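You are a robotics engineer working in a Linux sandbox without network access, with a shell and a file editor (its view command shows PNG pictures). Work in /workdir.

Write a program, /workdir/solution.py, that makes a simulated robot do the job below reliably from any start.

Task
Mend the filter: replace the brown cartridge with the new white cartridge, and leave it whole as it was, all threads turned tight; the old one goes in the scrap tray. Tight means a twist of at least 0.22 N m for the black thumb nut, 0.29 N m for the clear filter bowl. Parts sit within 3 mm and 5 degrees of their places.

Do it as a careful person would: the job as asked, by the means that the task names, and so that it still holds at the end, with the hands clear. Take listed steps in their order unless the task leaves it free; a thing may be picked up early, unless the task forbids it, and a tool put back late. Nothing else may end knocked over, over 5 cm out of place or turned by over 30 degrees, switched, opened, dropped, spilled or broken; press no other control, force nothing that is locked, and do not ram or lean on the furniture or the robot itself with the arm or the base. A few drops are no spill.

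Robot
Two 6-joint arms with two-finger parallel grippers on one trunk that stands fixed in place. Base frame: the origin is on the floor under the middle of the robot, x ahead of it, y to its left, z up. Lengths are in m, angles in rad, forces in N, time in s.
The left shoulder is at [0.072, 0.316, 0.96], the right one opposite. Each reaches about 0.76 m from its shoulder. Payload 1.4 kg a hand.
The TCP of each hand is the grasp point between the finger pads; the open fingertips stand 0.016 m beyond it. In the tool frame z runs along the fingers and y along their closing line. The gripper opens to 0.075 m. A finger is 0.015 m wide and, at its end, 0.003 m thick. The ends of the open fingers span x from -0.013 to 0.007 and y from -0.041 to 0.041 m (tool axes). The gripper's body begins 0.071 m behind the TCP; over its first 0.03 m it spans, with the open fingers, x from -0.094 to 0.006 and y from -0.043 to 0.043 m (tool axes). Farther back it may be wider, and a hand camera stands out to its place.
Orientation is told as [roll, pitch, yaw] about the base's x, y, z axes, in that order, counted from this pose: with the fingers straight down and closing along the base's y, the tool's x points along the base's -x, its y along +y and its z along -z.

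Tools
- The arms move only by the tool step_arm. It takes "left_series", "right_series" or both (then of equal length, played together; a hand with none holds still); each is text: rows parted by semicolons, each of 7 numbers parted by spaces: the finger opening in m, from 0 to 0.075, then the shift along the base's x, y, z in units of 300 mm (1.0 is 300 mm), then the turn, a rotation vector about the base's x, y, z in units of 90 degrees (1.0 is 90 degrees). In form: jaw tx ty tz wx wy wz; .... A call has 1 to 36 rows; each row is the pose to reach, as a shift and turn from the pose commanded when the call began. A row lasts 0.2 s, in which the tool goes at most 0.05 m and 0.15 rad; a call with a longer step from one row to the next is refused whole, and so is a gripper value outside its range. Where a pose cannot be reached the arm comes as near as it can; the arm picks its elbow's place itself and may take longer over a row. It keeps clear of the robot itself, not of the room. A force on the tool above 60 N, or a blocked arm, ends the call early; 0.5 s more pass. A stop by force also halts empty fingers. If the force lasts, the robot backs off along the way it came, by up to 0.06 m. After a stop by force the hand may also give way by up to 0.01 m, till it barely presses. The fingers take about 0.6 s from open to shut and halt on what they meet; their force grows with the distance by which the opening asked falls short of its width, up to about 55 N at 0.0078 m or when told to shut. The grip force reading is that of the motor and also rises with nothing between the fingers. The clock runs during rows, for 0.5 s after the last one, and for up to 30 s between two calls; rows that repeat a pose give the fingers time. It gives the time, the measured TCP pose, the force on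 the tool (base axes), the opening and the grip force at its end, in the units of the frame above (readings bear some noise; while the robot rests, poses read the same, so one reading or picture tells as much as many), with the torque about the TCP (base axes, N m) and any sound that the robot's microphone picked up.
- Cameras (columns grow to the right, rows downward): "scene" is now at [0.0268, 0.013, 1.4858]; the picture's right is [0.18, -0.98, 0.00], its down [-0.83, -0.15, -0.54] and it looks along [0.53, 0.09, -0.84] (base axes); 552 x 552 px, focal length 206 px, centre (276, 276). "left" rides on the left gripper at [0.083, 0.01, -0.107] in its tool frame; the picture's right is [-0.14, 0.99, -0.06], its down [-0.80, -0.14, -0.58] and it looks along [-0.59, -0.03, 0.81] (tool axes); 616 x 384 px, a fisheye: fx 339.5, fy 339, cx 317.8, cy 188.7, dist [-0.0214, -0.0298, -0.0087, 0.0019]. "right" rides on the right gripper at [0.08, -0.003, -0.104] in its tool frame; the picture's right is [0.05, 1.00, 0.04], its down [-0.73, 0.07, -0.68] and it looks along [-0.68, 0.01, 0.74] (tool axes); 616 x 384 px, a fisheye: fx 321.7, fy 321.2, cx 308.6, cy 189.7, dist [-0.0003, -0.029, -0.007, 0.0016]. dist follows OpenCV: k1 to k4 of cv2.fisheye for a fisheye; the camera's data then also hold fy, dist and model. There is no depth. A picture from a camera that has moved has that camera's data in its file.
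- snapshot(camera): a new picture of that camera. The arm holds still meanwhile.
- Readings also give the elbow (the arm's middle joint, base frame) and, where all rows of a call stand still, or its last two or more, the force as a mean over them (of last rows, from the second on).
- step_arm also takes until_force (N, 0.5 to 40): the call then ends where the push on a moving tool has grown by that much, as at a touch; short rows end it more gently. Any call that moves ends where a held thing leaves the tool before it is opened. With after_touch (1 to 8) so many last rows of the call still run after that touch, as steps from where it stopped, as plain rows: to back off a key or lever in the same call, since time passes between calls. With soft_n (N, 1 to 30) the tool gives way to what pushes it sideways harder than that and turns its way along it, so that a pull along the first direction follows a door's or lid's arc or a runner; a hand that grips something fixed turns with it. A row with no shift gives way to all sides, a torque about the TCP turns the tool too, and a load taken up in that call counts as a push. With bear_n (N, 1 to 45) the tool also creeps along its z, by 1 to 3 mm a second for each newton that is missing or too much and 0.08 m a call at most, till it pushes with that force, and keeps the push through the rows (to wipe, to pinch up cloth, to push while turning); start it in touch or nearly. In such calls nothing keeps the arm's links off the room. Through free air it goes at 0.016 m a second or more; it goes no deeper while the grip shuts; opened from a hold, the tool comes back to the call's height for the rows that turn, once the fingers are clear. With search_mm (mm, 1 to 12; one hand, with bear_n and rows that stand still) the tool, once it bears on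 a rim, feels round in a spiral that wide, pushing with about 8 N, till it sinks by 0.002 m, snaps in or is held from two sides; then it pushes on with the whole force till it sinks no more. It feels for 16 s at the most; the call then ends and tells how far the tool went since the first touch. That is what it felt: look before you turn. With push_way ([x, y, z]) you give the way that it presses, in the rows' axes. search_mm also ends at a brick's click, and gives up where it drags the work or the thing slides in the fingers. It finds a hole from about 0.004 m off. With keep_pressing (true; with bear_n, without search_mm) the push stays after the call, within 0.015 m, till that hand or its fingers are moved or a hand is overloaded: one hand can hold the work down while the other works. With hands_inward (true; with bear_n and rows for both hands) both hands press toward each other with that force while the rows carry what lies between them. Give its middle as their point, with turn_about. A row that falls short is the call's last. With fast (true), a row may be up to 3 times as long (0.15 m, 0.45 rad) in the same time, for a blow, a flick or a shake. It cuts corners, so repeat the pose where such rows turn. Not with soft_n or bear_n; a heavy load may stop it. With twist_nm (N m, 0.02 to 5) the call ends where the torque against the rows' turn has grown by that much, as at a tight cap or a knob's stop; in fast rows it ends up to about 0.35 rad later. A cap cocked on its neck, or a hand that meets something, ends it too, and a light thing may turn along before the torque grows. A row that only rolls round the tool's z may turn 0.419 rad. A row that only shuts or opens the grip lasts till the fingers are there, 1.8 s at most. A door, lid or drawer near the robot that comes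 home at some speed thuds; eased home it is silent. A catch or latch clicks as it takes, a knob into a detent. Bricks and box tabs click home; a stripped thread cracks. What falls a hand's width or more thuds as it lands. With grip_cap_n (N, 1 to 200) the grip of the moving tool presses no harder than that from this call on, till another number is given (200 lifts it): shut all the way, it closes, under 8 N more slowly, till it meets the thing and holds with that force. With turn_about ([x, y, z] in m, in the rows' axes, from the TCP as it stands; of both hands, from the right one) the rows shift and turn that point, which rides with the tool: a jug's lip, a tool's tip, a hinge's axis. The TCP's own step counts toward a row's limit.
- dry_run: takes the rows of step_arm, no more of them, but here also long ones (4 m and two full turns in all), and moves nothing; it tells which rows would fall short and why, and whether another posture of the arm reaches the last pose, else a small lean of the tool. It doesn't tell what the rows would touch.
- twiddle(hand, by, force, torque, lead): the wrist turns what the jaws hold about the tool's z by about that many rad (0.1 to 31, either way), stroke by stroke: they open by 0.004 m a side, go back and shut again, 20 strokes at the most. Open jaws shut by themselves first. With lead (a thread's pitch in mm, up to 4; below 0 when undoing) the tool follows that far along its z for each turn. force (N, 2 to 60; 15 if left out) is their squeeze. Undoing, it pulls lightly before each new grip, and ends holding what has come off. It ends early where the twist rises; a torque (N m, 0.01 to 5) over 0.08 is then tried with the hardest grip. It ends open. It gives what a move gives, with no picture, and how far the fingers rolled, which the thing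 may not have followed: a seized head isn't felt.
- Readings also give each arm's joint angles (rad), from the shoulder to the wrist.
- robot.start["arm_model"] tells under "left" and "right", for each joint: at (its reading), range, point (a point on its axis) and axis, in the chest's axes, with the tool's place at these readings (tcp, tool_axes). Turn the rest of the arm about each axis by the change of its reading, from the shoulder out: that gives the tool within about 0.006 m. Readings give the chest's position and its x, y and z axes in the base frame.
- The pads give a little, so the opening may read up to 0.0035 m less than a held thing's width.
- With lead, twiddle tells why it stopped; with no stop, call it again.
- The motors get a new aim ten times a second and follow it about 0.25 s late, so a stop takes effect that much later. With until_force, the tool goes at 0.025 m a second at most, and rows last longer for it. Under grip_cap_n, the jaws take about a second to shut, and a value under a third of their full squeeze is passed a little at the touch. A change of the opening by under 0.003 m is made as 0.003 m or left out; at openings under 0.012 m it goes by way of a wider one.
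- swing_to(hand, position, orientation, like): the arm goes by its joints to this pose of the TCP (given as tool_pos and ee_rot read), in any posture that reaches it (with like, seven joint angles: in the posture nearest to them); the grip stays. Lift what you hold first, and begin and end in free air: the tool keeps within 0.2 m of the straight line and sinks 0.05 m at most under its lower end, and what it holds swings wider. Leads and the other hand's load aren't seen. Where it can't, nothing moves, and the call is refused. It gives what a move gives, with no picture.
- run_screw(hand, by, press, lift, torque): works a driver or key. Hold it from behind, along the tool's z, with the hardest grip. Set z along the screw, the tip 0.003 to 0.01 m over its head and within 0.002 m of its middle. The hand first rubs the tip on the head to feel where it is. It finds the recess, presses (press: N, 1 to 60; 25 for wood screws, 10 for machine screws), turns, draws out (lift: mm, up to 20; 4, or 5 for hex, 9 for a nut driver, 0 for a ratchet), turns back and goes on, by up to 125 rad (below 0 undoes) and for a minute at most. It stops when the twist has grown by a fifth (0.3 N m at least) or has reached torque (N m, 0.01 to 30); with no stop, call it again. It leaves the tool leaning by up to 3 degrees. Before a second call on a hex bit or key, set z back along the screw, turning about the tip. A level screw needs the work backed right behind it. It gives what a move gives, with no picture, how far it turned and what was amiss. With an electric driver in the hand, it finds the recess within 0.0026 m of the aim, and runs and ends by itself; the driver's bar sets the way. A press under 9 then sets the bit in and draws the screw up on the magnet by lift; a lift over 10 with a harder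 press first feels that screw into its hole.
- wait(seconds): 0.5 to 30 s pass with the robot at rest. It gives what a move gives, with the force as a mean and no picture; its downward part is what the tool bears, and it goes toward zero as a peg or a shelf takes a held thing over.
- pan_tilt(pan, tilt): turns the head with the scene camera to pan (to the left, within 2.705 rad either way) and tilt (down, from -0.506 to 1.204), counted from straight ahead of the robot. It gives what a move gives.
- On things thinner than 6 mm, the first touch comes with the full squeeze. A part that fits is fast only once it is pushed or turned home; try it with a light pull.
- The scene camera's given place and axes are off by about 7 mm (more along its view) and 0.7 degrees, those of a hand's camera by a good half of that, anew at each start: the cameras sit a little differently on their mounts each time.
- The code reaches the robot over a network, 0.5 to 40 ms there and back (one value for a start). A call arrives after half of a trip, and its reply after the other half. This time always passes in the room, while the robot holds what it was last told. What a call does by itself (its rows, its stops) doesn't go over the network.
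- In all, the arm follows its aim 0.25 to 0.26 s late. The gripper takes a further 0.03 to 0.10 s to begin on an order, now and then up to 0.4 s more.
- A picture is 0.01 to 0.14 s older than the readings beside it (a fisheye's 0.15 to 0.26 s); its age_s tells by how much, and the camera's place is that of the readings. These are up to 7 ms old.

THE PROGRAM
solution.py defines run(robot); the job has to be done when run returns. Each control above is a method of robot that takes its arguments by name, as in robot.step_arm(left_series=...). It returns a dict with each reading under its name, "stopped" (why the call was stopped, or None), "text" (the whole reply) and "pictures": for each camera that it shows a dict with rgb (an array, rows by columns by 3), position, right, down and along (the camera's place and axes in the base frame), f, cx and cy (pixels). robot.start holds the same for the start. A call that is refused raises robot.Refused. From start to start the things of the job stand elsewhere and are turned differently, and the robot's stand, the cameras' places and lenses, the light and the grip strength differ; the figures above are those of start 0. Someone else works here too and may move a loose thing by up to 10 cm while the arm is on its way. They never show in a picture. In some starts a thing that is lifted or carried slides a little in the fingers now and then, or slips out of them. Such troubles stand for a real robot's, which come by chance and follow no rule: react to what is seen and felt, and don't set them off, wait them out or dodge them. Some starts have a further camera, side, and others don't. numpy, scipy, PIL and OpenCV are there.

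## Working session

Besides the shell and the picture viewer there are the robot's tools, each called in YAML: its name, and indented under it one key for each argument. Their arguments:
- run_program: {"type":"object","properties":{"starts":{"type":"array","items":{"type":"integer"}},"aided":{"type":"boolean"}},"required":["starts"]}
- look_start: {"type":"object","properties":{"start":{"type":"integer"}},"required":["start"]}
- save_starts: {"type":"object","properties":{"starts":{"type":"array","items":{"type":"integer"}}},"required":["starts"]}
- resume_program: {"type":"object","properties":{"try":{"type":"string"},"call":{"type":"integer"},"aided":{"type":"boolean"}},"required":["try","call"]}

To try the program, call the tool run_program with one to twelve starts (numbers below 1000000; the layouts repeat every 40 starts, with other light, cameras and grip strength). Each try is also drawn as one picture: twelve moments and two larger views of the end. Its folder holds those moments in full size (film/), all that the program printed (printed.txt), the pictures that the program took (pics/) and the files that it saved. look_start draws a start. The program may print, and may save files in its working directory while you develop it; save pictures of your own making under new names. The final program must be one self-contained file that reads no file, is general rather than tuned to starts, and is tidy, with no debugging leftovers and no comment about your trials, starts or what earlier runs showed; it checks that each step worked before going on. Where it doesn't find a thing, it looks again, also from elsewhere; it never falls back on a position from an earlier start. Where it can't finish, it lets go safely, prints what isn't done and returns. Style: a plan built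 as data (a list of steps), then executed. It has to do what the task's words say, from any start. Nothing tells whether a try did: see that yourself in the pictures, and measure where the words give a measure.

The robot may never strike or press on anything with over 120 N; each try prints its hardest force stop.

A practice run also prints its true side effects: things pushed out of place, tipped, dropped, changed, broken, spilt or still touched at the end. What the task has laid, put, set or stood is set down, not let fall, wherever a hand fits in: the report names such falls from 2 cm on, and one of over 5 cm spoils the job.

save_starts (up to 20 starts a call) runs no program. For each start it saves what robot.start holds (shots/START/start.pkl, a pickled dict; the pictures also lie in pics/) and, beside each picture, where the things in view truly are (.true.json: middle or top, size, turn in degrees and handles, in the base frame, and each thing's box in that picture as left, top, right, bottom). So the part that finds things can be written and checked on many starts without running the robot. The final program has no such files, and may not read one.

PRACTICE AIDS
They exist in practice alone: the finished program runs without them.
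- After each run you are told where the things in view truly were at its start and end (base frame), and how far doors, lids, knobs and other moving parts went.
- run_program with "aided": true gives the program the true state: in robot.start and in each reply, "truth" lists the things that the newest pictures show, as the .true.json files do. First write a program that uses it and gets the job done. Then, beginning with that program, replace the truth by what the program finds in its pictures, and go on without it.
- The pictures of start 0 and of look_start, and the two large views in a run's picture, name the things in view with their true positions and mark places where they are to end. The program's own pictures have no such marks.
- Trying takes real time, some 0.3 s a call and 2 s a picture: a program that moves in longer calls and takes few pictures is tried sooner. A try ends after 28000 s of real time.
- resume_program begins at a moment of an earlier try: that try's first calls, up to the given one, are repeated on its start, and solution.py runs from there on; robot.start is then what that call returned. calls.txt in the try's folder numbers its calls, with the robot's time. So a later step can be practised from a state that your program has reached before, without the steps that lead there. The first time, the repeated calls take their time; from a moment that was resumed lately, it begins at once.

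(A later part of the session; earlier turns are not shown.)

run_program:
  starts: [126,127,128,129,130,131,132,133,134,135,136,137]

```text
start 126: the program ran to its end; ended at 904 s after 388 calls; force stops 0; side effects: none; picture: runs/049_start126/film.png
truly, at the start (base frame, m): brass filter head middle [0.489, 0.25, 0.787], turned -116.0 degrees; white cartridge middle [0.557, -0.319, 0.768], turned 86.0 degrees; black thumb nut middle [0.489, 0.25, 0.841], turned -116.0 degrees; clear filter bowl middle [0.489, 0.25, 0.813], turned -116.0 degrees; brown cartridge middle [0.489, 0.25, 0.804], turned -116.0 degrees; scrap tray top [0.561, 0.066, 0.734], turned -99.0 degrees; hall door middle [-0.07, 0.705, 0.995], turned to 0.0 degrees (shut 0.0, open 100.0); scrap tray middle [0.561, 0.066, 0.743], turned -99.0 degrees
truly, at the end (base frame, m): brass filter head middle [0.49, 0.252, 0.787], turned -115.0 degrees; white cartridge middle [0.49, 0.252, 0.804], turned -151.0 degrees; black thumb nut middle [0.49, 0.252, 0.841], turned -97.0 degrees; clear filter bowl middle [0.49, 0.252, 0.813], turned -17.0 degrees; brown cartridge middle [0.558, 0.062, 0.763], turned 145.0 degrees; scrap tray top [0.561, 0.066, 0.734], turned -99.0 degrees
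truly, parts that move: hall door turns from 0 (shut) to 100 (open) degrees: 0 at the start, 0 to 0 on the way, 0 at the end
The thumb nut is tightened with 0.57 N m.
The bowl is tightened with 0.71 N m.
The filter is mended.

start 127: the program ran to its end; ended at 1004 s after 464 calls; force stops 0; side effects: none; picture: runs/049_start127/film.png
truly, at the start (base frame, m): brass filter head middle [0.401, -0.007, 0.798], turned -117.0 degrees; white cartridge middle [0.125, -0.516, 0.779], turned -82.0 degrees; black thumb nut middle [0.401, -0.007, 0.853], turned -17.0 degrees; clear filter bowl middle [0.401, -0.007, 0.825], turned 67.0 degrees; brown cartridge middle [0.401, -0.007, 0.815], turned -117.0 degrees; scrap tray top [0.311, -0.16, 0.745], turned -98.0 degrees; scrap tray middle [0.311, -0.16, 0.754], turned -98.0 degrees; filter parts tray middle [0.236, -0.496, 0.748], turned -122.0 degrees; filter leaflet middle [0.627, -0.265, 0.877], turned -120.0 degrees
truly, at the end (base frame, m): brass filter head middle [0.398, -0.009, 0.798], turned -117.0 degrees; white cartridge middle [0.399, -0.01, 0.815], turned -98.0 degrees; black thumb nut middle [0.398, -0.009, 0.851], turned -14.0 degrees; clear filter bowl middle [0.398, -0.009, 0.824], turned -44.0 degrees; brown cartridge middle [0.311, -0.161, 0.774], turned -85.0 degrees; scrap tray top [0.311, -0.16, 0.745], turned -98.0 degrees; grey spacer middle [0.411, -0.663, 1.45], turned -123.0 degrees
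The thumb nut is tightened with 0.56 N m.
The bowl is tightened with 0.67 N m.
The filter is mended.

start 128: the program ran to its end; ended at 961 s after 425 calls; force stops 0; side effects: none; picture: runs/049_start128/film.png
truly, at the start (base frame, m): brass filter head middle [0.419, 0.324, 0.797], turned -134.0 degrees; white cartridge middle [0.483, -0.195, 0.778], turned -128.0 degrees; black thumb nut middle [0.419, 0.324, 0.851], turned -13.0 degrees; clear filter bowl middle [0.419, 0.324, 0.824], turned -11.0 degrees; brown cartridge middle [0.419, 0.324, 0.814], turned -134.0 degrees; scrap tray top [0.459, 0.086, 0.744], turned -78.0 degrees; scrap tray middle [0.459, 0.086, 0.752], turned -78.0 degrees; filter parts tray middle [0.567, -0.149, 0.747], turned -85.0 degrees
truly, at the end (base frame, m): brass filter head middle [0.422, 0.323, 0.797], turned -134.0 degrees; white cartridge middle [0.422, 0.323, 0.814], turned -10.0 degrees; black thumb nut middle [0.422, 0.323, 0.85], turned -56.0 degrees; clear filter bowl middle [0.422, 0.323, 0.823], turned -55.0 degrees; brown cartridge middle [0.453, 0.086, 0.773], turned 155.0 degrees; scrap tray top [0.459, 0.086, 0.744], turned -78.0 degrees
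Trying to screw the thumb nut on tight: the thumb nut has not caught its thread
The thumb nut is tightened with 0.53 N m.
The bowl is tightened with 0.68 N m.
The filter is mended.

start 129: the program ran to its end; ended at 996 s after 430 calls; force stops 0; side effects: none; picture: runs/049_start129/film.png
truly, at the start (base frame, m): brass filter head middle [0.519, 0.259, 0.791], turned -62.0 degrees; white cartridge middle [0.401, -0.342, 0.772], turned 128.0 degrees; black thumb nut middle [0.519, 0.259, 0.845], turned -62.0 degrees; clear filter bowl middle [0.519, 0.259, 0.818], turned 34.0 degrees; brown cartridge middle [0.519, 0.259, 0.808], turned -62.0 degrees; scrap tray top [0.423, 0.044, 0.737], turned -121.0 degrees; scrap tray middle [0.423, 0.044, 0.746], turned -121.0 degrees; filter parts tray middle [0.504, -0.24, 0.74], turned -81.0 degrees; filter leaflet middle [0.728, 0.172, 0.87], turned -87.0 degrees
truly, at the end (base frame, m): brass filter head middle [0.52, 0.258, 0.791], turned -61.0 degrees; white cartridge middle [0.519, 0.258, 0.808], turned 70.0 degrees; black thumb nut middle [0.52, 0.258, 0.845], turned -21.0 degrees; clear filter bowl middle [0.52, 0.258, 0.817], turned -3.0 degrees; brown cartridge middle [0.425, 0.043, 0.767], turned -46.0 degrees; scrap tray top [0.423, 0.044, 0.737], turned -121.0 degrees
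Trying to stand the filter where both hands reach it: stopped in row 11 (left hand): the held thing left the tool; the commanded pose is now the measured one
The thumb nut is tightened with 0.58 N m.
The bowl is tightened with 0.71 N m.
The filter is mended.

start 130: the program ran to its end; ended at 995 s after 436 calls; force stops 0; side effects: none; picture: runs/049_start130/film.png
truly, at the start (base frame, m): brass filter head middle [0.432, 0.209, 0.8], turned -61.0 degrees; white cartridge middle [0.561, -0.319, 0.782], turned 19.0 degrees; black thumb nut middle [0.432, 0.209, 0.852], turned -36.0 degrees; clear filter bowl middle [0.432, 0.209, 0.825], turned 57.0 degrees; brown cartridge middle [0.432, 0.209, 0.816], turned -61.0 degrees; scrap tray top [0.457, 0.006, 0.75], turned -118.0 degrees; scrap tray middle [0.457, 0.006, 0.759], turned -118.0 degrees; hall door middle [-0.027, 0.693, 1.011], turned to 0.0 degrees (shut 0.0, open 100.0)
truly, at the end (base frame, m): brass filter head middle [0.432, 0.21, 0.8], turned -61.0 degrees; white cartridge middle [0.432, 0.21, 0.816], turned 44.0 degrees; black thumb nut middle [0.432, 0.21, 0.85], turned 4.0 degrees; clear filter bowl middle [0.432, 0.21, 0.824], turned 15.0 degrees; brown cartridge middle [0.457, 0.003, 0.777], turned 42.0 degrees; scrap tray top [0.457, 0.006, 0.75], turned -118.0 degrees
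truly, parts that move: hall door turns from 0 (shut) to 100 (open) degrees: 0 at the start, 0 to 0 on the way, 0 at the end
The thumb nut is tightened with 0.54 N m.
Trying to screw the bowl on tight: the bowl is not where it should be
The bowl is tightened with 0.74 N m.
The filter is mended.

start 131: the program ran to its end; ended at 956 s after 410 calls; force stops 0; side effects: none; picture: runs/049_start131/film.png
truly, at the start (base frame, m): brass filter head middle [0.355, 0.267, 0.792], turned -144.0 degrees; white cartridge middle [0.392, -0.268, 0.774], turned -1.0 degrees; black thumb nut middle [0.355, 0.267, 0.845], turned 179.0 degrees; clear filter bowl middle [0.355, 0.267, 0.817], turned -144.0 degrees; brown cartridge middle [0.355, 0.267, 0.808], turned -144.0 degrees; scrap tray top [0.386, 0.037, 0.741], turned -99.0 degrees; scrap tray middle [0.386, 0.037, 0.75], turned -99.0 degrees; filter parts tray middle [0.495, -0.245, 0.744], turned -114.0 degrees; filter leaflet middle [0.664, 0.153, 0.875], turned -96.0 degrees
truly, at the end (base frame, m): brass filter head middle [0.356, 0.268, 0.792], turned -144.0 degrees; white cartridge middle [0.356, 0.268, 0.808], turned 92.0 degrees; black thumb nut middle [0.356, 0.268, 0.844], turned -61.0 degrees; clear filter bowl middle [0.356, 0.268, 0.817], turned -44.0 degrees; brown cartridge middle [0.389, 0.034, 0.769], turned 139.0 degrees; scrap tray top [0.386, 0.037, 0.741], turned -99.0 degrees; grey spacer middle [0.666, -0.363, 1.446], turned -100.0 degrees; short yellow arm middle [0.641, -0.499, 1.462], turned -100.0 degrees
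Trying to stand the filter where both hands reach it: the filter has slid down through the fingers
Trying to put the white cartridge on the rod: the white cartridge has moved
The thumb nut is tightened with 0.53 N m.
The bowl is tightened with 0.82 N m.
The filter is mended.

start 132: the program ran to its end; ended at 1018 s after 419 calls; force stops 0; side effects: none; picture: runs/049_start132/film.png
truly, at the start (base frame, m): brass filter head middle [0.486, 0.33, 0.803], turned -111.0 degrees; white cartridge middle [0.551, -0.162, 0.784], turned -98.0 degrees; black thumb nut middle [0.486, 0.33, 0.854], turned -8.0 degrees; clear filter bowl middle [0.486, 0.33, 0.827], turned -111.0 degrees; brown cartridge middle [0.486, 0.33, 0.819], turned -111.0 degrees; scrap tray top [0.493, 0.13, 0.752], turned -96.0 degrees; scrap tray middle [0.493, 0.13, 0.76], turned -96.0 degrees; hall door middle [-0.162, 0.681, 1.013], turned to 0.0 degrees (shut 0.0, open 100.0)
truly, at the end (base frame, m): brass filter head middle [0.486, 0.331, 0.803], turned -111.0 degrees; white cartridge middle [0.486, 0.33, 0.819], turned -13.0 degrees; black thumb nut middle [0.486, 0.331, 0.854], turned 43.0 degrees; clear filter bowl middle [0.486, 0.331, 0.827], turned -30.0 degrees; brown cartridge middle [0.493, 0.127, 0.78], turned -170.0 degrees; scrap tray top [0.493, 0.13, 0.752], turned -96.0 degrees
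truly, parts that move: hall door turns from 0 (shut) to 100 (open) degrees: 0 at the start, 0 to 0 on the way, 0 at the end
The thumb nut is tightened with 0.53 N m.
The bowl is tightened with 0.75 N m.
The filter is mended.

start 133: the program ran to its end; ended at 834 s after 363 calls; force stops 0; side effects: none; picture: runs/049_start133/film.png
truly, at the start (base frame, m): brass filter head middle [0.365, 0.255, 0.791], turned -91.0 degrees; white cartridge middle [0.456, -0.282, 0.771], turned 114.0 degrees; black thumb nut middle [0.365, 0.255, 0.847], turned 73.0 degrees; clear filter bowl middle [0.365, 0.255, 0.818], turned 75.0 degrees; brown cartridge middle [0.365, 0.255, 0.808], turned -91.0 degrees; scrap tray top [0.409, 0.07, 0.736], turned -88.0 degrees; scrap tray middle [0.409, 0.07, 0.743], turned -88.0 degrees; filter leaflet middle [0.646, 0.198, 0.862], turned -86.0 degrees; filter parts tray middle [0.543, -0.202, 0.739], turned -107.0 degrees
truly, at the end (base frame, m): brass filter head middle [0.368, 0.255, 0.791], turned -92.0 degrees; white cartridge middle [0.367, 0.255, 0.808], turned 86.0 degrees; black thumb nut middle [0.368, 0.255, 0.845], turned -24.0 degrees; clear filter bowl middle [0.368, 0.255, 0.817], turned -74.0 degrees; brown cartridge middle [0.41, 0.067, 0.766], turned -58.0 degrees; scrap tray top [0.409, 0.07, 0.736], turned -88.0 degrees; grey spacer middle [0.735, 0.353, 1.439], turned -87.0 degrees
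The thumb nut is tightened with 0.56 N m.
The bowl is tightened with 0.76 N m.
The filter is mended.

start 134: the program ran to its end; ended at 910 s after 389 calls; force stops 0; side effects: none; picture: runs/049_start134/film.png
truly, at the start (base frame, m): brass filter head middle [0.515, 0.187, 0.79], turned -96.0 degrees; white cartridge middle [0.531, -0.343, 0.772], turned -25.0 degrees; black thumb nut middle [0.515, 0.187, 0.841], turned -96.0 degrees; clear filter bowl middle [0.515, 0.187, 0.817], turned 171.0 degrees; brown cartridge middle [0.515, 0.187, 0.806], turned -96.0 degrees; scrap tray top [0.524, 0.008, 0.739], turned -92.0 degrees; scrap tray middle [0.524, 0.008, 0.748], turned -92.0 degrees
truly, at the end (base frame, m): brass filter head middle [0.513, 0.19, 0.79], turned -95.0 degrees; white cartridge middle [0.514, 0.19, 0.806], turned -108.0 degrees; black thumb nut middle [0.513, 0.19, 0.841], turned 37.0 degrees; clear filter bowl middle [0.513, 0.19, 0.815], turned -6.0 degrees; brown cartridge middle [0.519, 0.01, 0.767], turned -25.0 degrees; scrap tray top [0.524, 0.008, 0.739], turned -92.0 degrees
The thumb nut is tightened with 0.54 N m.
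The bowl is tightened with 0.72 N m.
The filter is mended.

start 135: the program ran to its end; ended at 940 s after 423 calls; force stops 0; side effects: none; picture: runs/049_start135/film.png
truly, at the start (base frame, m): brass filter head middle [0.423, 0.315, 0.798], turned -74.0 degrees; white cartridge middle [0.613, -0.159, 0.779], turned -149.0 degrees; black thumb nut middle [0.423, 0.315, 0.85], turned -29.0 degrees; clear filter bowl middle [0.423, 0.315, 0.822], turned -74.0 degrees; brown cartridge middle [0.423, 0.315, 0.814], turned -74.0 degrees; scrap tray top [0.566, 0.138, 0.746], turned 25.0 degrees; scrap tray middle [0.566, 0.138, 0.754], turned 25.0 degrees
truly, at the end (base frame, m): brass filter head middle [0.425, 0.315, 0.798], turned -73.0 degrees; white cartridge middle [0.425, 0.315, 0.814], turned -160.0 degrees; black thumb nut middle [0.425, 0.315, 0.849], turned -20.0 degrees; clear filter bowl middle [0.425, 0.315, 0.822], turned 44.0 degrees; brown cartridge middle [0.563, 0.135, 0.774], turned -63.0 degrees; scrap tray top [0.566, 0.138, 0.746], turned 25.0 degrees
Trying to put the white cartridge on the rod: the white cartridge has moved
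The thumb nut is tightened with 0.59 N m.
The bowl is tightened with 0.78 N m.
The filter is mended.

start 136: the program ran to its end; ended at 902 s after 409 calls; force stops 0; side effects: none; picture: runs/049_start136/film.png
truly, at the start (base frame, m): brass filter head middle [0.439, 0.227, 0.8], turned -78.0 degrees; white cartridge middle [0.499, -0.213, 0.78], turned 161.0 degrees; black thumb nut middle [0.439, 0.227, 0.854], turned 1.0 degrees; clear filter bowl middle [0.439, 0.227, 0.827], turned 61.0 degrees; brown cartridge middle [0.439, 0.227, 0.816], turned -78.0 degrees; scrap tray top [0.497, 0.072, 0.745], turned -73.0 degrees; scrap tray middle [0.497, 0.072, 0.754], turned -73.0 degrees; filter leaflet middle [0.654, 0.265, 0.873], turned -76.0 degrees; filter parts tray middle [0.579, -0.174, 0.748], turned -87.0 degrees
truly, at the end (base frame, m): brass filter head middle [0.441, 0.226, 0.8], turned -78.0 degrees; white cartridge middle [0.44, 0.226, 0.816], turned 75.0 degrees; black thumb nut middle [0.441, 0.226, 0.854], turned -129.0 degrees; clear filter bowl middle [0.441, 0.226, 0.826], turned 73.0 degrees; brown cartridge middle [0.498, 0.071, 0.775], turned -23.0 degrees; scrap tray top [0.497, 0.072, 0.745], turned -73.0 degrees; grey spacer middle [0.678, 0.414, 1.449], turned -77.0 degrees
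Trying to stand the filter where both hands reach it: stopped in row 4 (left hand): the held thing left the tool; the commanded pose is now the measured one
Trying to screw the thumb nut on tight: the thumb nut has not caught its thread
The thumb nut is tightened with 0.53 N m.
The bowl is tightened with 0.80 N m.
The filter is mended.

start 137: the program ran to its end; ended at 890 s after 393 calls; force stops 0; side effects: none; picture: runs/049_start137/film.png
truly, at the start (base frame, m): brass filter head middle [0.451, 0.34, 0.801], turned -93.0 degrees; white cartridge middle [0.549, -0.186, 0.782], turned 165.0 degrees; black thumb nut middle [0.451, 0.34, 0.856], turned -125.0 degrees; clear filter bowl middle [0.451, 0.34, 0.828], turned 66.0 degrees; brown cartridge middle [0.451, 0.34, 0.818], turned -93.0 degrees; scrap tray top [0.414, 0.138, 0.747], turned -88.0 degrees; filter parts tray middle [0.593, -0.091, 0.75], turned -86.0 degrees
truly, at the end (base frame, m): brass filter head middle [0.452, 0.342, 0.801], turned -92.0 degrees; white cartridge middle [0.451, 0.343, 0.818], turned 65.0 degrees; black thumb nut middle [0.452, 0.342, 0.855], turned -69.0 degrees; clear filter bowl middle [0.452, 0.342, 0.827], turned 7.0 degrees; brown cartridge middle [0.413, 0.133, 0.776], turned -8.0 degrees; scrap tray top [0.414, 0.138, 0.747], turned -88.0 degrees
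The thumb nut is tightened with 0.53 N m.
The bowl is tightened with 0.76 N m.
The filter is mended.
```

```bash
cd /workdir && cmp solution.py v/final_049.py && echo same && ls runs | tail -14 && ls runs/049_start129 && cat runs/049_start*/printed.txt | grep -c mended
```

```text
same
048_start3
048_start9
049_start126
049_start127
049_start128
049_start129
049_start130
049_start131
049_start132
049_start133
049_start134
049_start135
049_start136
049_start137
calls.txt
film
film.png
pics
printed.txt
solution.py
12
```

View /workdir/runs/049_start129/film.png

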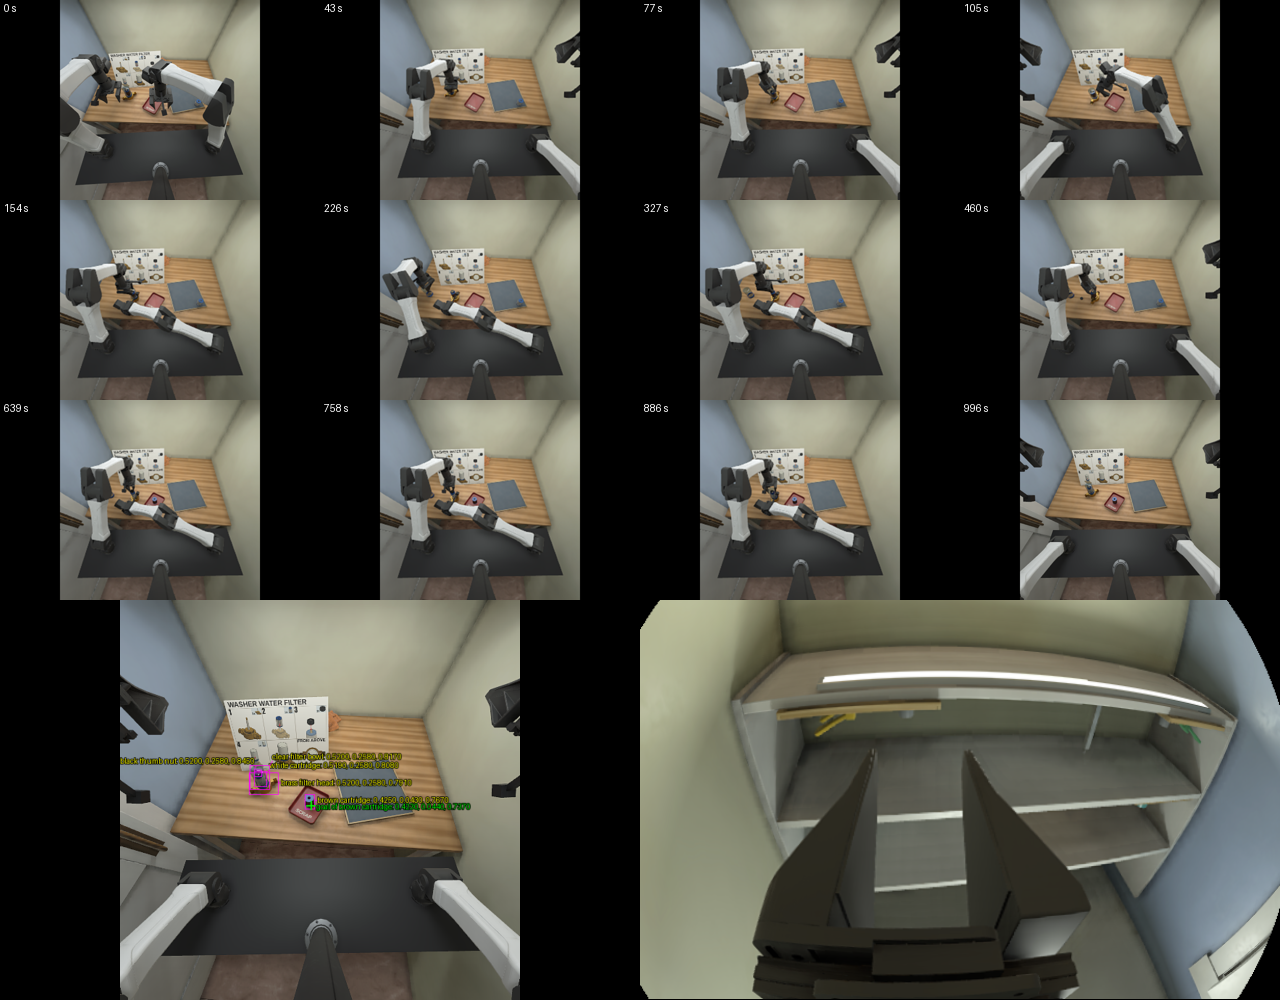

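run_program:
  starts: [138,139,140,141,142,143,144,145,146,147,148,149]

```text
start 138: the program ran to its end; ended at 953 s after 397 calls; force stops 0; side effects: none; picture: runs/050_start138/film.png
truly, at the start (base frame, m): brass filter head middle [0.483, 0.246, 0.804], turned -109.0 degrees; white cartridge middle [0.435, -0.378, 0.784], turned 135.0 degrees; black thumb nut middle [0.483, 0.246, 0.86], turned -138.0 degrees; clear filter bowl middle [0.483, 0.246, 0.83], turned -109.0 degrees; brown cartridge middle [0.483, 0.246, 0.821], turned -109.0 degrees; scrap tray top [0.453, -0.022, 0.75], turned 64.0 degrees; scrap tray middle [0.453, -0.022, 0.758], turned 64.0 degrees
truly, at the end (base frame, m): brass filter head middle [0.481, 0.243, 0.804], turned -108.0 degrees; white cartridge middle [0.482, 0.243, 0.821], turned -13.0 degrees; black thumb nut middle [0.481, 0.243, 0.857], turned -91.0 degrees; clear filter bowl middle [0.481, 0.243, 0.83], turned -82.0 degrees; brown cartridge middle [0.452, -0.026, 0.779], turned -50.0 degrees; scrap tray top [0.453, -0.022, 0.75], turned 64.0 degrees; grey spacer middle [0.723, -0.39, 1.457], turned -103.0 degrees
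The thumb nut is tightened with 0.53 N m.
The bowl is tightened with 0.80 N m.
The filter is mended.

start 139: the program ran to its end; ended at 1049 s after 431 calls; force stops 0; side effects: none; picture: runs/050_start139/film.png
truly, at the start (base frame, m): brass filter head middle [0.472, 0.206, 0.795], turned -173.0 degrees; white cartridge middle [0.561, -0.275, 0.775], turned 13.0 degrees; black thumb nut middle [0.472, 0.206, 0.85], turned -2.0 degrees; clear filter bowl middle [0.472, 0.206, 0.823], turned 13.0 degrees; brown cartridge middle [0.472, 0.206, 0.812], turned -173.0 degrees; scrap tray top [0.502, 0.024, 0.741], turned -105.0 degrees; scrap tray middle [0.502, 0.024, 0.749], turned -105.0 degrees
truly, at the end (base frame, m): brass filter head middle [0.468, 0.206, 0.795], turned -173.0 degrees; white cartridge middle [0.469, 0.206, 0.812], turned 130.0 degrees; black thumb nut middle [0.468, 0.206, 0.849], turned -75.0 degrees; clear filter bowl middle [0.468, 0.206, 0.821], turned 125.0 degrees; brown cartridge middle [0.498, 0.025, 0.771], turned 132.0 degrees; scrap tray top [0.502, 0.024, 0.741], turned -105.0 degrees
Trying to screw the thumb nut on tight: the thumb nut is not where it should be
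The thumb nut is tightened with 0.56 N m.
The bowl is tightened with 0.76 N m.
The filter is mended.

start 140: the program ran to its end; ended at 1072 s after 423 calls; force stops 0; side effects: none; picture: runs/050_start140/film.png
truly, at the start (base frame, m): brass filter head middle [0.483, 0.281, 0.79], turned -135.0 degrees; white cartridge middle [0.424, -0.242, 0.773], turned -62.0 degrees; black thumb nut middle [0.483, 0.281, 0.841], turned -135.0 degrees; clear filter bowl middle [0.483, 0.281, 0.815], turned -135.0 degrees; brown cartridge middle [0.483, 0.281, 0.806], turned -135.0 degrees; scrap tray top [0.496, 0.049, 0.74], turned -83.0 degrees; scrap tray middle [0.496, 0.049, 0.749], turned -83.0 degrees; filter parts tray middle [0.512, -0.211, 0.743], turned -88.0 degrees; filter leaflet middle [0.699, 0.236, 0.859], turned -91.0 degrees
truly, at the end (base frame, m): brass filter head middle [0.482, 0.28, 0.79], turned -135.0 degrees; white cartridge middle [0.481, 0.279, 0.806], turned 60.0 degrees; black thumb nut middle [0.482, 0.28, 0.841], turned -40.0 degrees; clear filter bowl middle [0.482, 0.28, 0.815], turned -92.0 degrees; brown cartridge middle [0.5, 0.045, 0.768], turned 175.0 degrees; scrap tray top [0.496, 0.049, 0.74], turned -83.0 degrees
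Trying to screw the thumb nut on tight: the thumb nut is not where it should be
The thumb nut is tightened with 0.55 N m.
The bowl is tightened with 0.89 N m.
The filter is mended.

start 141: the program ran to its end; ended at 1087 s after 495 calls; force stops 0; side effects: none; picture: runs/050_start141/film.png
truly, at the start (base frame, m): brass filter head middle [0.433, 0.367, 0.794], turned -25.0 degrees; white cartridge middle [0.521, -0.101, 0.775], turned -9.0 degrees; black thumb nut middle [0.433, 0.367, 0.847], turned 175.0 degrees; clear filter bowl middle [0.433, 0.367, 0.82], turned 33.0 degrees; brown cartridge middle [0.433, 0.367, 0.81], turned -25.0 degrees; scrap tray top [0.483, 0.228, 0.742], turned -65.0 degrees; scrap tray middle [0.483, 0.228, 0.751], turned -65.0 degrees; filter parts tray middle [0.579, -0.017, 0.745], turned -86.0 degrees; filter leaflet middle [0.713, 0.405, 0.865], turned -98.0 degrees
truly, at the end (base frame, m): brass filter head middle [0.435, 0.367, 0.794], turned -25.0 degrees; white cartridge middle [0.434, 0.367, 0.81], turned -5.0 degrees; black thumb nut middle [0.435, 0.367, 0.846], turned -17.0 degrees; clear filter bowl middle [0.435, 0.367, 0.819], turned -5.0 degrees; brown cartridge middle [0.487, 0.224, 0.77], turned -11.0 degrees; scrap tray top [0.483, 0.228, 0.742], turned -65.0 degrees
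The thumb nut is tightened with 0.61 N m.
Trying to screw the bowl on tight: the bowl has not caught its thread
The bowl is tightened with 0.77 N m.
The filter is mended.

start 142: the program ran to its end; ended at 865 s after 379 calls; force stops 0; side effects: none; picture: runs/050_start142/film.png
truly, at the start (base frame, m): brass filter head middle [0.519, 0.135, 0.796], turned -120.0 degrees; white cartridge middle [0.5, -0.348, 0.777], turned -173.0 degrees; black thumb nut middle [0.519, 0.135, 0.848], turned 11.0 degrees; clear filter bowl middle [0.519, 0.135, 0.821], turned -120.0 degrees; brown cartridge middle [0.519, 0.135, 0.812], turned -120.0 degrees; scrap tray top [0.5, -0.027, 0.744], turned -165.0 degrees; scrap tray middle [0.5, -0.027, 0.753], turned -165.0 degrees; hall door middle [-0.171, 0.598, 1.005], turned to 0.0 degrees (shut 0.0, open 100.0)
truly, at the end (base frame, m): brass filter head middle [0.518, 0.136, 0.796], turned -120.0 degrees; white cartridge middle [0.518, 0.136, 0.812], turned 75.0 degrees; black thumb nut middle [0.518, 0.136, 0.847], turned -15.0 degrees; clear filter bowl middle [0.518, 0.136, 0.821], turned -3.0 degrees; brown cartridge middle [0.501, -0.023, 0.773], turned -85.0 degrees; scrap tray top [0.5, -0.027, 0.744], turned -165.0 degrees
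truly, parts that move: hall door turns from 0 (shut) to 100 (open) degrees: 0 at the start, 0 to 0 on the way, 0 at the end
Trying to screw the thumb nut on tight: the thumb nut has not caught its thread
The thumb nut is tightened with 0.55 N m.
The bowl is tightened with 0.67 N m.
The filter is mended.

start 143: the program ran to its end; ended at 852 s after 357 calls; force stops 0; side effects: none; picture: runs/050_start143/film.png
truly, at the start (base frame, m): brass filter head middle [0.396, 0.27, 0.803], turned -88.0 degrees; white cartridge middle [0.357, -0.354, 0.784], turned -68.0 degrees; black thumb nut middle [0.396, 0.27, 0.857], turned -125.0 degrees; clear filter bowl middle [0.396, 0.27, 0.829], turned -43.0 degrees; brown cartridge middle [0.396, 0.27, 0.82], turned -88.0 degrees; scrap tray top [0.366, -0.041, 0.751], turned 64.0 degrees; scrap tray middle [0.366, -0.041, 0.76], turned 64.0 degrees; filter parts tray middle [0.459, -0.312, 0.753], turned -80.0 degrees; filter leaflet middle [0.663, 0.11, 0.871], turned -124.0 degrees
truly, at the end (base frame, m): brass filter head middle [0.398, 0.268, 0.803], turned -88.0 degrees; white cartridge middle [0.398, 0.268, 0.82], turned -132.0 degrees; black thumb nut middle [0.398, 0.268, 0.856], turned 65.0 degrees; clear filter bowl middle [0.398, 0.268, 0.829], turned 82.0 degrees; brown cartridge middle [0.367, -0.044, 0.78], turned -60.0 degrees; scrap tray top [0.366, -0.041, 0.751], turned 64.0 degrees; short yellow arm middle [0.589, -0.54, 1.473], turned -104.0 degrees; right sock tree tray middle [0.692, -0.511, 1.442], turned -104.0 degrees
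The thumb nut is tightened with 0.55 N m.
The bowl is tightened with 0.73 N m.
The filter is mended.

start 144: the program ran to its end; ended at 1049 s after 435 calls; force stops 0; side effects: none; picture: runs/050_start144/film.png
truly, at the start (base frame, m): brass filter head middle [0.513, 0.299, 0.795], turned -58.0 degrees; white cartridge middle [0.424, -0.233, 0.775], turned -38.0 degrees; black thumb nut middle [0.513, 0.299, 0.85], turned 144.0 degrees; clear filter bowl middle [0.513, 0.299, 0.821], turned -58.0 degrees; brown cartridge middle [0.513, 0.299, 0.812], turned -58.0 degrees; scrap tray top [0.453, 0.083, 0.741], turned 175.0 degrees; scrap tray middle [0.453, 0.083, 0.749], turned 175.0 degrees; hall door middle [-0.063, 0.795, 1.003], turned to 0.0 degrees (shut 0.0, open 100.0); filter parts tray middle [0.534, -0.181, 0.744], turned -103.0 degrees
truly, at the end (base frame, m): brass filter head middle [0.511, 0.297, 0.795], turned -58.0 degrees; white cartridge middle [0.51, 0.298, 0.812], turned -50.0 degrees; black thumb nut middle [0.511, 0.297, 0.848], turned -51.0 degrees; clear filter bowl middle [0.511, 0.297, 0.821], turned 9.0 degrees; brown cartridge middle [0.448, 0.081, 0.771], turned -22.0 degrees; scrap tray top [0.453, 0.083, 0.741], turned 175.0 degrees
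truly, parts that move: hall door turns from 0 (shut) to 100 (open) degrees: 0 at the start, 0 to 0 on the way, 0 at the end
The thumb nut is tightened with 0.55 N m.
The bowl is tightened with 0.83 N m.
The filter is mended.

start 145: the program ran to its end; ended at 1431 s after 499 calls; force stops 0; side effects: none; picture: runs/050_start145/film.png
truly, at the start (base frame, m): brass filter head middle [0.358, 0.136, 0.805], turned -34.0 degrees; white cartridge middle [0.325, -0.351, 0.785], turned -74.0 degrees; black thumb nut middle [0.358, 0.136, 0.858], turned -34.0 degrees; clear filter bowl middle [0.358, 0.136, 0.831], turned 48.0 degrees; brown cartridge middle [0.358, 0.136, 0.821], turned -34.0 degrees; scrap tray top [0.349, -0.063, 0.751], turned -102.0 degrees; scrap tray middle [0.349, -0.063, 0.759], turned -102.0 degrees; filter parts tray middle [0.4, -0.322, 0.754], turned -100.0 degrees; filter leaflet middle [0.602, 0.101, 0.879], turned -101.0 degrees
truly, at the end (base frame, m): brass filter head middle [0.381, 0.218, 0.805], turned -62.0 degrees; white cartridge middle [0.381, 0.218, 0.821], turned -72.0 degrees; black thumb nut middle [0.381, 0.218, 0.858], turned -30.0 degrees; clear filter bowl middle [0.485, 0.262, 0.775], turned -162.0 degrees; brown cartridge middle [0.354, -0.069, 0.78], turned -64.0 degrees; scrap tray top [0.349, -0.063, 0.751], turned -102.0 degrees; short yellow arm middle [0.569, -0.556, 1.469], turned -102.0 degrees; right sock tree tray middle [0.662, -0.527, 1.44], turned -102.0 degrees
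Trying to put the white cartridge on the rod: stopped in row 15 (left hand): the held thing left the tool; the commanded pose is now the measured one
The thumb nut is tightened with 0.58 N m.
Trying to screw the bowl on tight: the bowl is not where it should be
Trying to screw the bowl on tight: the bowl is not to be found
Trying to screw the bowl on tight: the bowl is not to be found
Trying to screw the bowl on tight: the bowl is not to be found
Trying to screw the bowl on tight: there is no room for standing the bowl up
Trying to screw the bowl on tight: there is no room for standing the bowl up
Not done: screw the bowl on tight; let go of the mended filter; stand the filter back in its place

start 146: the program ran to its end; ended at 969 s after 422 calls; force stops 0; side effects: none; picture: runs/050_start146/film.png
truly, at the start (base frame, m): brass filter head middle [0.534, 0.286, 0.807], turned -117.0 degrees; white cartridge middle [0.444, -0.166, 0.788], turned -147.0 degrees; black thumb nut middle [0.534, 0.286, 0.861], turned -117.0 degrees; clear filter bowl middle [0.534, 0.286, 0.833], turned -117.0 degrees; brown cartridge middle [0.534, 0.286, 0.824], turned -117.0 degrees; scrap tray top [0.41, 0.131, 0.753], turned -89.0 degrees; scrap tray middle [0.41, 0.131, 0.761], turned -89.0 degrees; filter parts tray middle [0.582, -0.142, 0.756], turned -113.0 degrees
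truly, at the end (base frame, m): brass filter head middle [0.535, 0.286, 0.807], turned -117.0 degrees; white cartridge middle [0.535, 0.285, 0.824], turned -34.0 degrees; black thumb nut middle [0.535, 0.286, 0.861], turned -34.0 degrees; clear filter bowl middle [0.535, 0.286, 0.833], turned 85.0 degrees; brown cartridge middle [0.407, 0.129, 0.782], turned -168.0 degrees; scrap tray top [0.41, 0.131, 0.753], turned -89.0 degrees
The thumb nut is tightened with 0.54 N m.
The bowl is tightened with 0.71 N m.
The filter is mended.

start 147: the program ran to its end; ended at 1138 s after 454 calls; force stops 0; side effects: none; picture: runs/050_start147/film.png
truly, at the start (base frame, m): brass filter head middle [0.38, 0.413, 0.802], turned -120.0 degrees; white cartridge middle [0.461, -0.148, 0.785], turned -146.0 degrees; black thumb nut middle [0.38, 0.413, 0.853], turned -120.0 degrees; clear filter bowl middle [0.38, 0.413, 0.827], turned -120.0 degrees; brown cartridge middle [0.38, 0.413, 0.818], turned -120.0 degrees; scrap tray top [0.392, 0.206, 0.752], turned -108.0 degrees; filter parts tray middle [0.529, -0.137, 0.755], turned -87.0 degrees
truly, at the end (base frame, m): brass filter head middle [0.381, 0.413, 0.802], turned -120.0 degrees; white cartridge middle [0.382, 0.413, 0.818], turned -173.0 degrees; black thumb nut middle [0.381, 0.413, 0.853], turned -85.0 degrees; clear filter bowl middle [0.381, 0.413, 0.827], turned -97.0 degrees; brown cartridge middle [0.392, 0.205, 0.78], turned -100.0 degrees; scrap tray top [0.392, 0.206, 0.752], turned -108.0 degrees
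Trying to screw the thumb nut on tight: the thumb nut has not caught its thread
The thumb nut is tightened with 0.59 N m.
The bowl is tightened with 0.69 N m.
The filter is mended.

start 148: the program ran to its end; ended at 1002 s after 392 calls; force stops 0; side effects: none; picture: runs/050_start148/film.png
truly, at the start (base frame, m): brass filter head middle [0.452, 0.388, 0.788], turned -35.0 degrees; white cartridge middle [0.397, -0.268, 0.77], turned 119.0 degrees; black thumb nut middle [0.452, 0.388, 0.839], turned 113.0 degrees; clear filter bowl middle [0.452, 0.388, 0.814], turned 145.0 degrees; brown cartridge middle [0.452, 0.388, 0.804], turned -35.0 degrees; scrap tray top [0.413, 0.102, 0.737], turned 47.0 degrees; scrap tray middle [0.413, 0.102, 0.744], turned 47.0 degrees; filter parts tray middle [0.471, -0.208, 0.74], turned -90.0 degrees; filter leaflet middle [0.702, 0.173, 0.862], turned -117.0 degrees
truly, at the end (base frame, m): brass filter head middle [0.454, 0.389, 0.788], turned -35.0 degrees; white cartridge middle [0.454, 0.389, 0.804], turned 113.0 degrees; black thumb nut middle [0.454, 0.389, 0.839], turned 63.0 degrees; clear filter bowl middle [0.454, 0.389, 0.812], turned 177.0 degrees; brown cartridge middle [0.41, 0.103, 0.765], turned -30.0 degrees; scrap tray top [0.413, 0.102, 0.737], turned 47.0 degrees; grey spacer middle [0.679, -0.3, 1.443], turned -102.0 degrees; short yellow arm middle [0.649, -0.437, 1.459], turned -102.0 degrees
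The thumb nut is tightened with 0.58 N m.
The bowl is tightened with 0.77 N m.
The filter is mended.

start 149: the program ran to its end; ended at 868 s after 368 calls; force stops 0; side effects: none; picture: runs/050_start149/film.png
truly, at the start (base frame, m): brass filter head middle [0.45, 0.262, 0.803], turned -38.0 degrees; white cartridge middle [0.49, -0.278, 0.783], turned -135.0 degrees; black thumb nut middle [0.45, 0.262, 0.858], turned -74.0 degrees; clear filter bowl middle [0.45, 0.262, 0.828], turned -38.0 degrees; brown cartridge middle [0.45, 0.262, 0.819], turned -38.0 degrees; scrap tray top [0.432, 0.036, 0.748], turned 19.0 degrees; scrap tray middle [0.432, 0.036, 0.756], turned 19.0 degrees
truly, at the end (base frame, m): brass filter head middle [0.447, 0.262, 0.803], turned -38.0 degrees; white cartridge middle [0.447, 0.261, 0.819], turned -125.0 degrees; black thumb nut middle [0.447, 0.262, 0.856], turned 120.0 degrees; clear filter bowl middle [0.447, 0.262, 0.828], turned 16.0 degrees; brown cartridge middle [0.427, 0.035, 0.778], turned -24.0 degrees; scrap tray top [0.432, 0.036, 0.749], turned 19.0 degrees
The thumb nut is tightened with 0.56 N m.
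The bowl is tightened with 0.76 N m.
The filter is mended.
```

View /workdir/runs/050_start145/film.png

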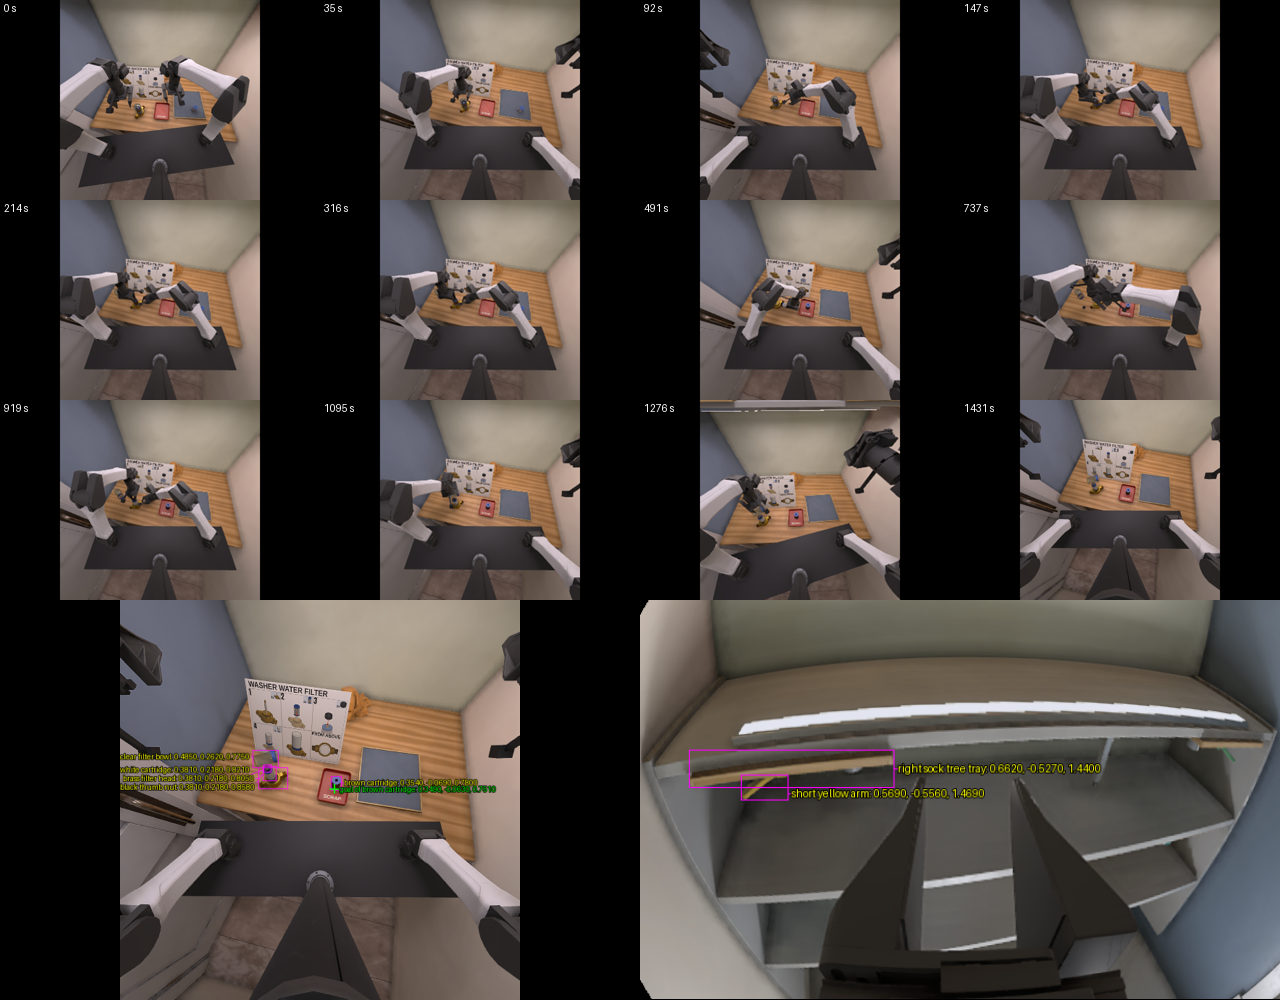

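```bash
cd /workdir && ls runs/050_start145/pics | grep png | wc -l; ls runs/050_start145/pics | grep png | tr '\n' ' ' | cut -c1-3000; echo; grep -n "left the tool" runs/050_start145/calls.txt | cut -c1-200; sed -n 1,5p runs/050_start145/calls.txt | cut -c1-200; cat mont.py
```

```text
153
000_left.png 000_right.png 000_scene.png 006_scene.png 008_left.png 011_left.png 013_left.png 016_left.png 019_left.png 022_left.png 024_left.png 030_left.png 033_left.png 044_left.png 047_left.png 049_left.png 052_left.png 056_right.png 058_right.png 061_right.png 064_right.png 066_right.png 072_right.png 075_left.png 077_left.png 080_left.png 087_left.png 099_left.png 102_left.png 108_left.png 111_left.png 113_left.png 117_left.png 124_left.png 130_left.png 137_left.png 143_left.png 149_left.png 155_left.png 157_left.png 163_left.png 168_right.png 173_left.png 176_left.png 178_left.png 181_left.png 183_left.png 190_left.png 192_left.png 195_right.png 197_right.png 200_right.png 202_right.png 206_right.png 209_right.png 217_right.png 220_left.png 222_left.png 225_left.png 234_left.png 236_left.png 238_left.png 240_left.png 253_left.png 255_left.png 257_left.png 260_left.png 274_left.png 276_left.png 278_left.png 280_left.png 290_left.png 292_left.png 294_left.png 296_left.png 307_left.png 309_left.png 311_left.png 314_left.png 317_left.png 321_left.png 322_right.png 324_left.png 325_right.png 333_left.png 334_right.png 337_right.png 341_right.png 348_right.png 351_left.png 353_left.png 356_left.png 358_left.png 360_left.png 361_right.png 365_left.png 366_right.png 369_left.png 370_right.png 376_left.png 381_left.png 387_left.png 392_left.png 398_left.png 402_left.png 403_right.png 418_left.png 419_right.png 421_left.png 430_right.png 434_left.png 436_left.png 438_left.png 440_left.png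 451_left.png 453_left.png 455_left.png 457_left.png 459_left.png 462_left.png 466_scene.png 468_left.png 470_left.png 472_left.png 474_left.png 480_left.png 482_left.png 485_left.png 487_left.png 489_left.png 491_left.png 495_scene.png 497_left.png 499_left.png 501_left.png 503_left.png 509_left.png 511_left.png 514_left.png 516_left.png 518_left.png 520_left.png 524_scene.png 526_left.png 528_left.png 530_left.png 532_left.png 538_left.png 540_left.png 542_left.png 545_left.png 547_left.png 549_left.png 

1 3.6 s step_arm
2 7.0 s step_arm
3 8.1 s pan_tilt
4 9.2 s wait
5 9.2 s snapshot
import sys,cv2,numpy as np
def mont(files,out,cols=3,scale=1.0,crop=None,labels=None):
    ims=[]
    for i,f in enumerate(files):
        im=cv2.imread(f) if isinstance(f,str) else f
        if crop: im=im[crop[1]:crop[3],crop[0]:crop[2]]
        if scale!=1: im=cv2.resize(im,None,fx=scale,fy=scale,interpolation=cv2.INTER_CUBIC if scale>1 else cv2.INTER_AREA)
        im=im.copy()
        lab=labels[i] if labels else (f.split('/')[-1] if isinstance(f,str) else str(i))
        cv2.putText(im,str(lab),(3,14),0,0.45,(0,255,255),1)
        ims.append(im)
    h=max(i.shape[0] for i in ims); w=max(i.shape[1] for i in ims)
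    rows=(len(ims)+cols-1)//cols
    M=np.zeros((rows*h,cols*w,3),np.uint8)
    for k,im in enumerate(ims):
        M[(k//cols)*h:(k//cols)*h+im.shape[0],(k%cols)*w:(k%cols)*w+im.shape[1]]=im
    cv2.imwrite(out,M)
if __name__=='__main__':
    mont(sys.argv[4:],sys.argv[1],int(sys.argv[2]),float(sys.argv[3]))
def plot(x,y,c=None,w=300,h=200,line=False):
    im=np.full((h,w,3),255,np.uint8); x=np.array(x,float);y=np.array(y,float)
    fx=lambda v:int(30+(w-40)*(v-x.min())/(np.ptp(x)+1e-12)); fy=lambda v:int(h-20-(h-40)*(v-y.min())/(np.ptp(y)+1e-12))
    col=[(255,0,0),(0,0,255),(0,150,0),(0,0,0),(200,0,200),(0,160,220)]
    for i in range(len(x)):
        cv2.circle(im,(fx(x[i]),fy(y[i])),2,col[0 if c is None else int(c[i])%6],-1)
        if line and i: cv2.line(im,(fx(x[i-1]),fy(y[i-1])),(fx(x[i]),fy(y[i])),(150,150,150))
    for t,p in [(y.max(),(0,28)),(y.min(),(0,h-22)),(x.min(),(25,h-4)),(x.max(),(w-50,h-4))]: cv2.putText(im,'%.4g'%t,p,0,0.35,(0,0,0))
    cv2.rectangle(im,(0,0),(w-1,h-1),(0,0,0)); return im
```

```bash
cd /workdir && cd runs/050_start145/pics && python ../../../mont.py /workdir/v/a.png 4 0.55 108_left.png 163_left.png 217_right.png 234_left.png 253_left.png 274_left.png 290_left.png 307_left.png 317_left.png 322_right.png 337_right.png 351_left.png 361_right.png 403_right.png 419_right.png 421_left.png 430_right.png 434_left.png 436_left.png 438_left.png
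```

```text
(no output)
```

View /workdir/v/a.png

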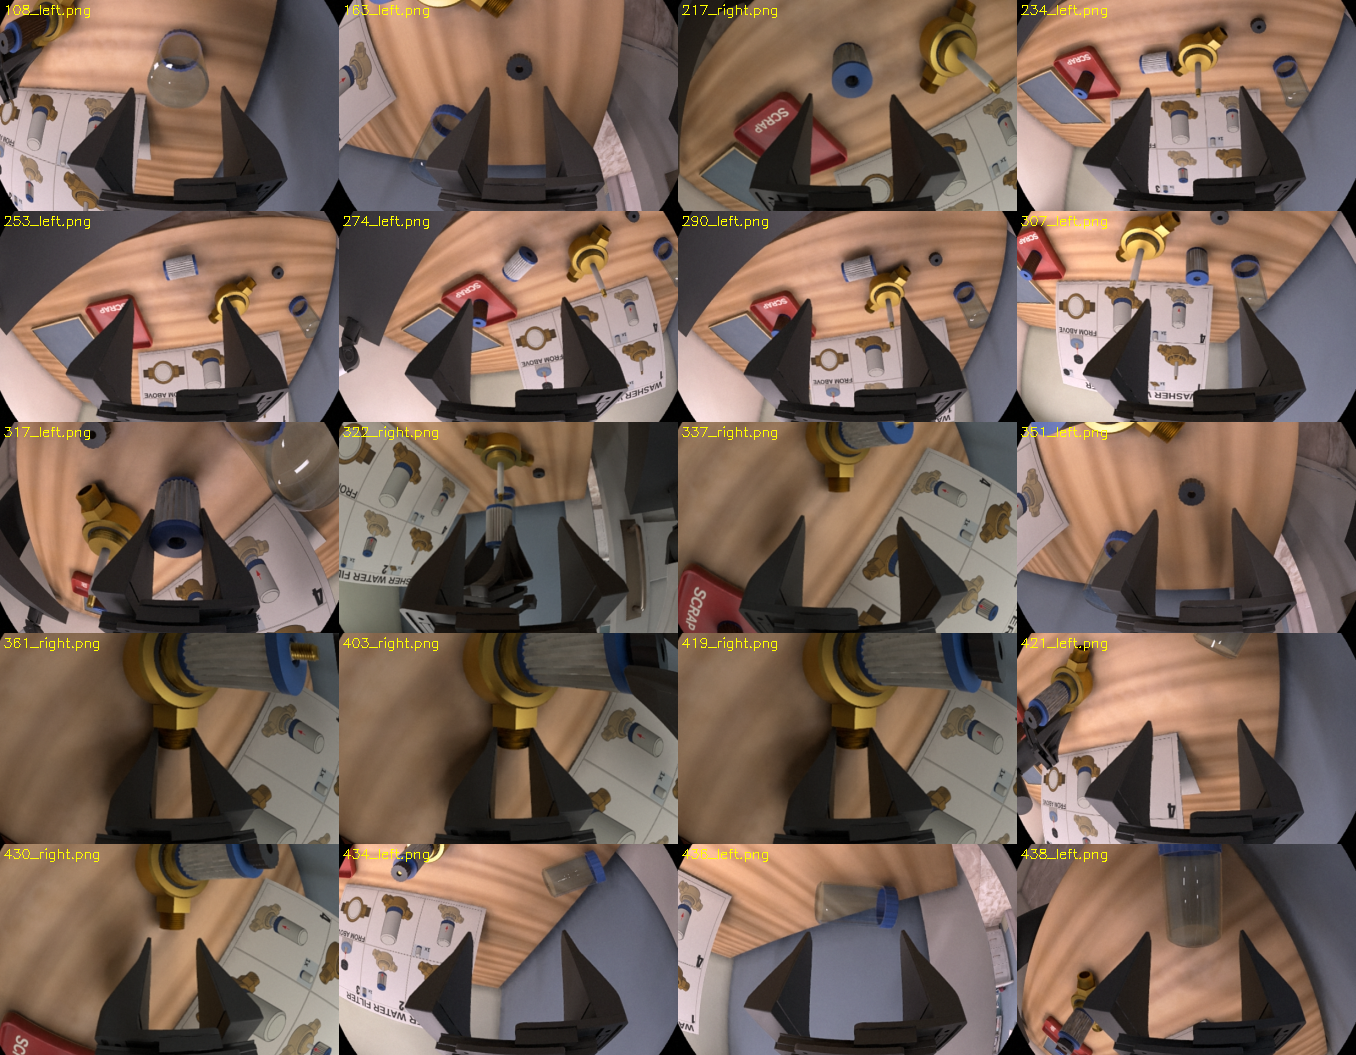

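```bash
cd /workdir && cd runs/050_start145/pics && python ../../../mont.py /workdir/v/a.png 4 0.55 351_left.png 353_left.png 356_left.png 358_left.png 360_left.png 365_left.png 369_left.png 376_left.png 381_left.png 402_left.png 418_left.png 440_left.png 451_left.png 453_left.png 459_left.png 549_left.png; sed -n 345,362p ../calls.txt | tr '\n' ';'
```

```text
345 913.1 s step_arm;346 919.3 s step_arm;347 925.5 s step_arm;348 931.8 s step_arm;349 931.9 s snapshot;350 938.4 s step_arm;351 939.7 s step_arm;352 940.6 s step_arm;353 940.7 s snapshot;354 941.2 s snapshot;355 945.3 s step_arm;356 946.4 s step_arm;357 947.5 s step_arm;358 948.7 s step_arm;359 949.8 s step_arm;360 951.0 s step_arm;361 952.1 s step_arm;362 953.3 s step_arm;
```

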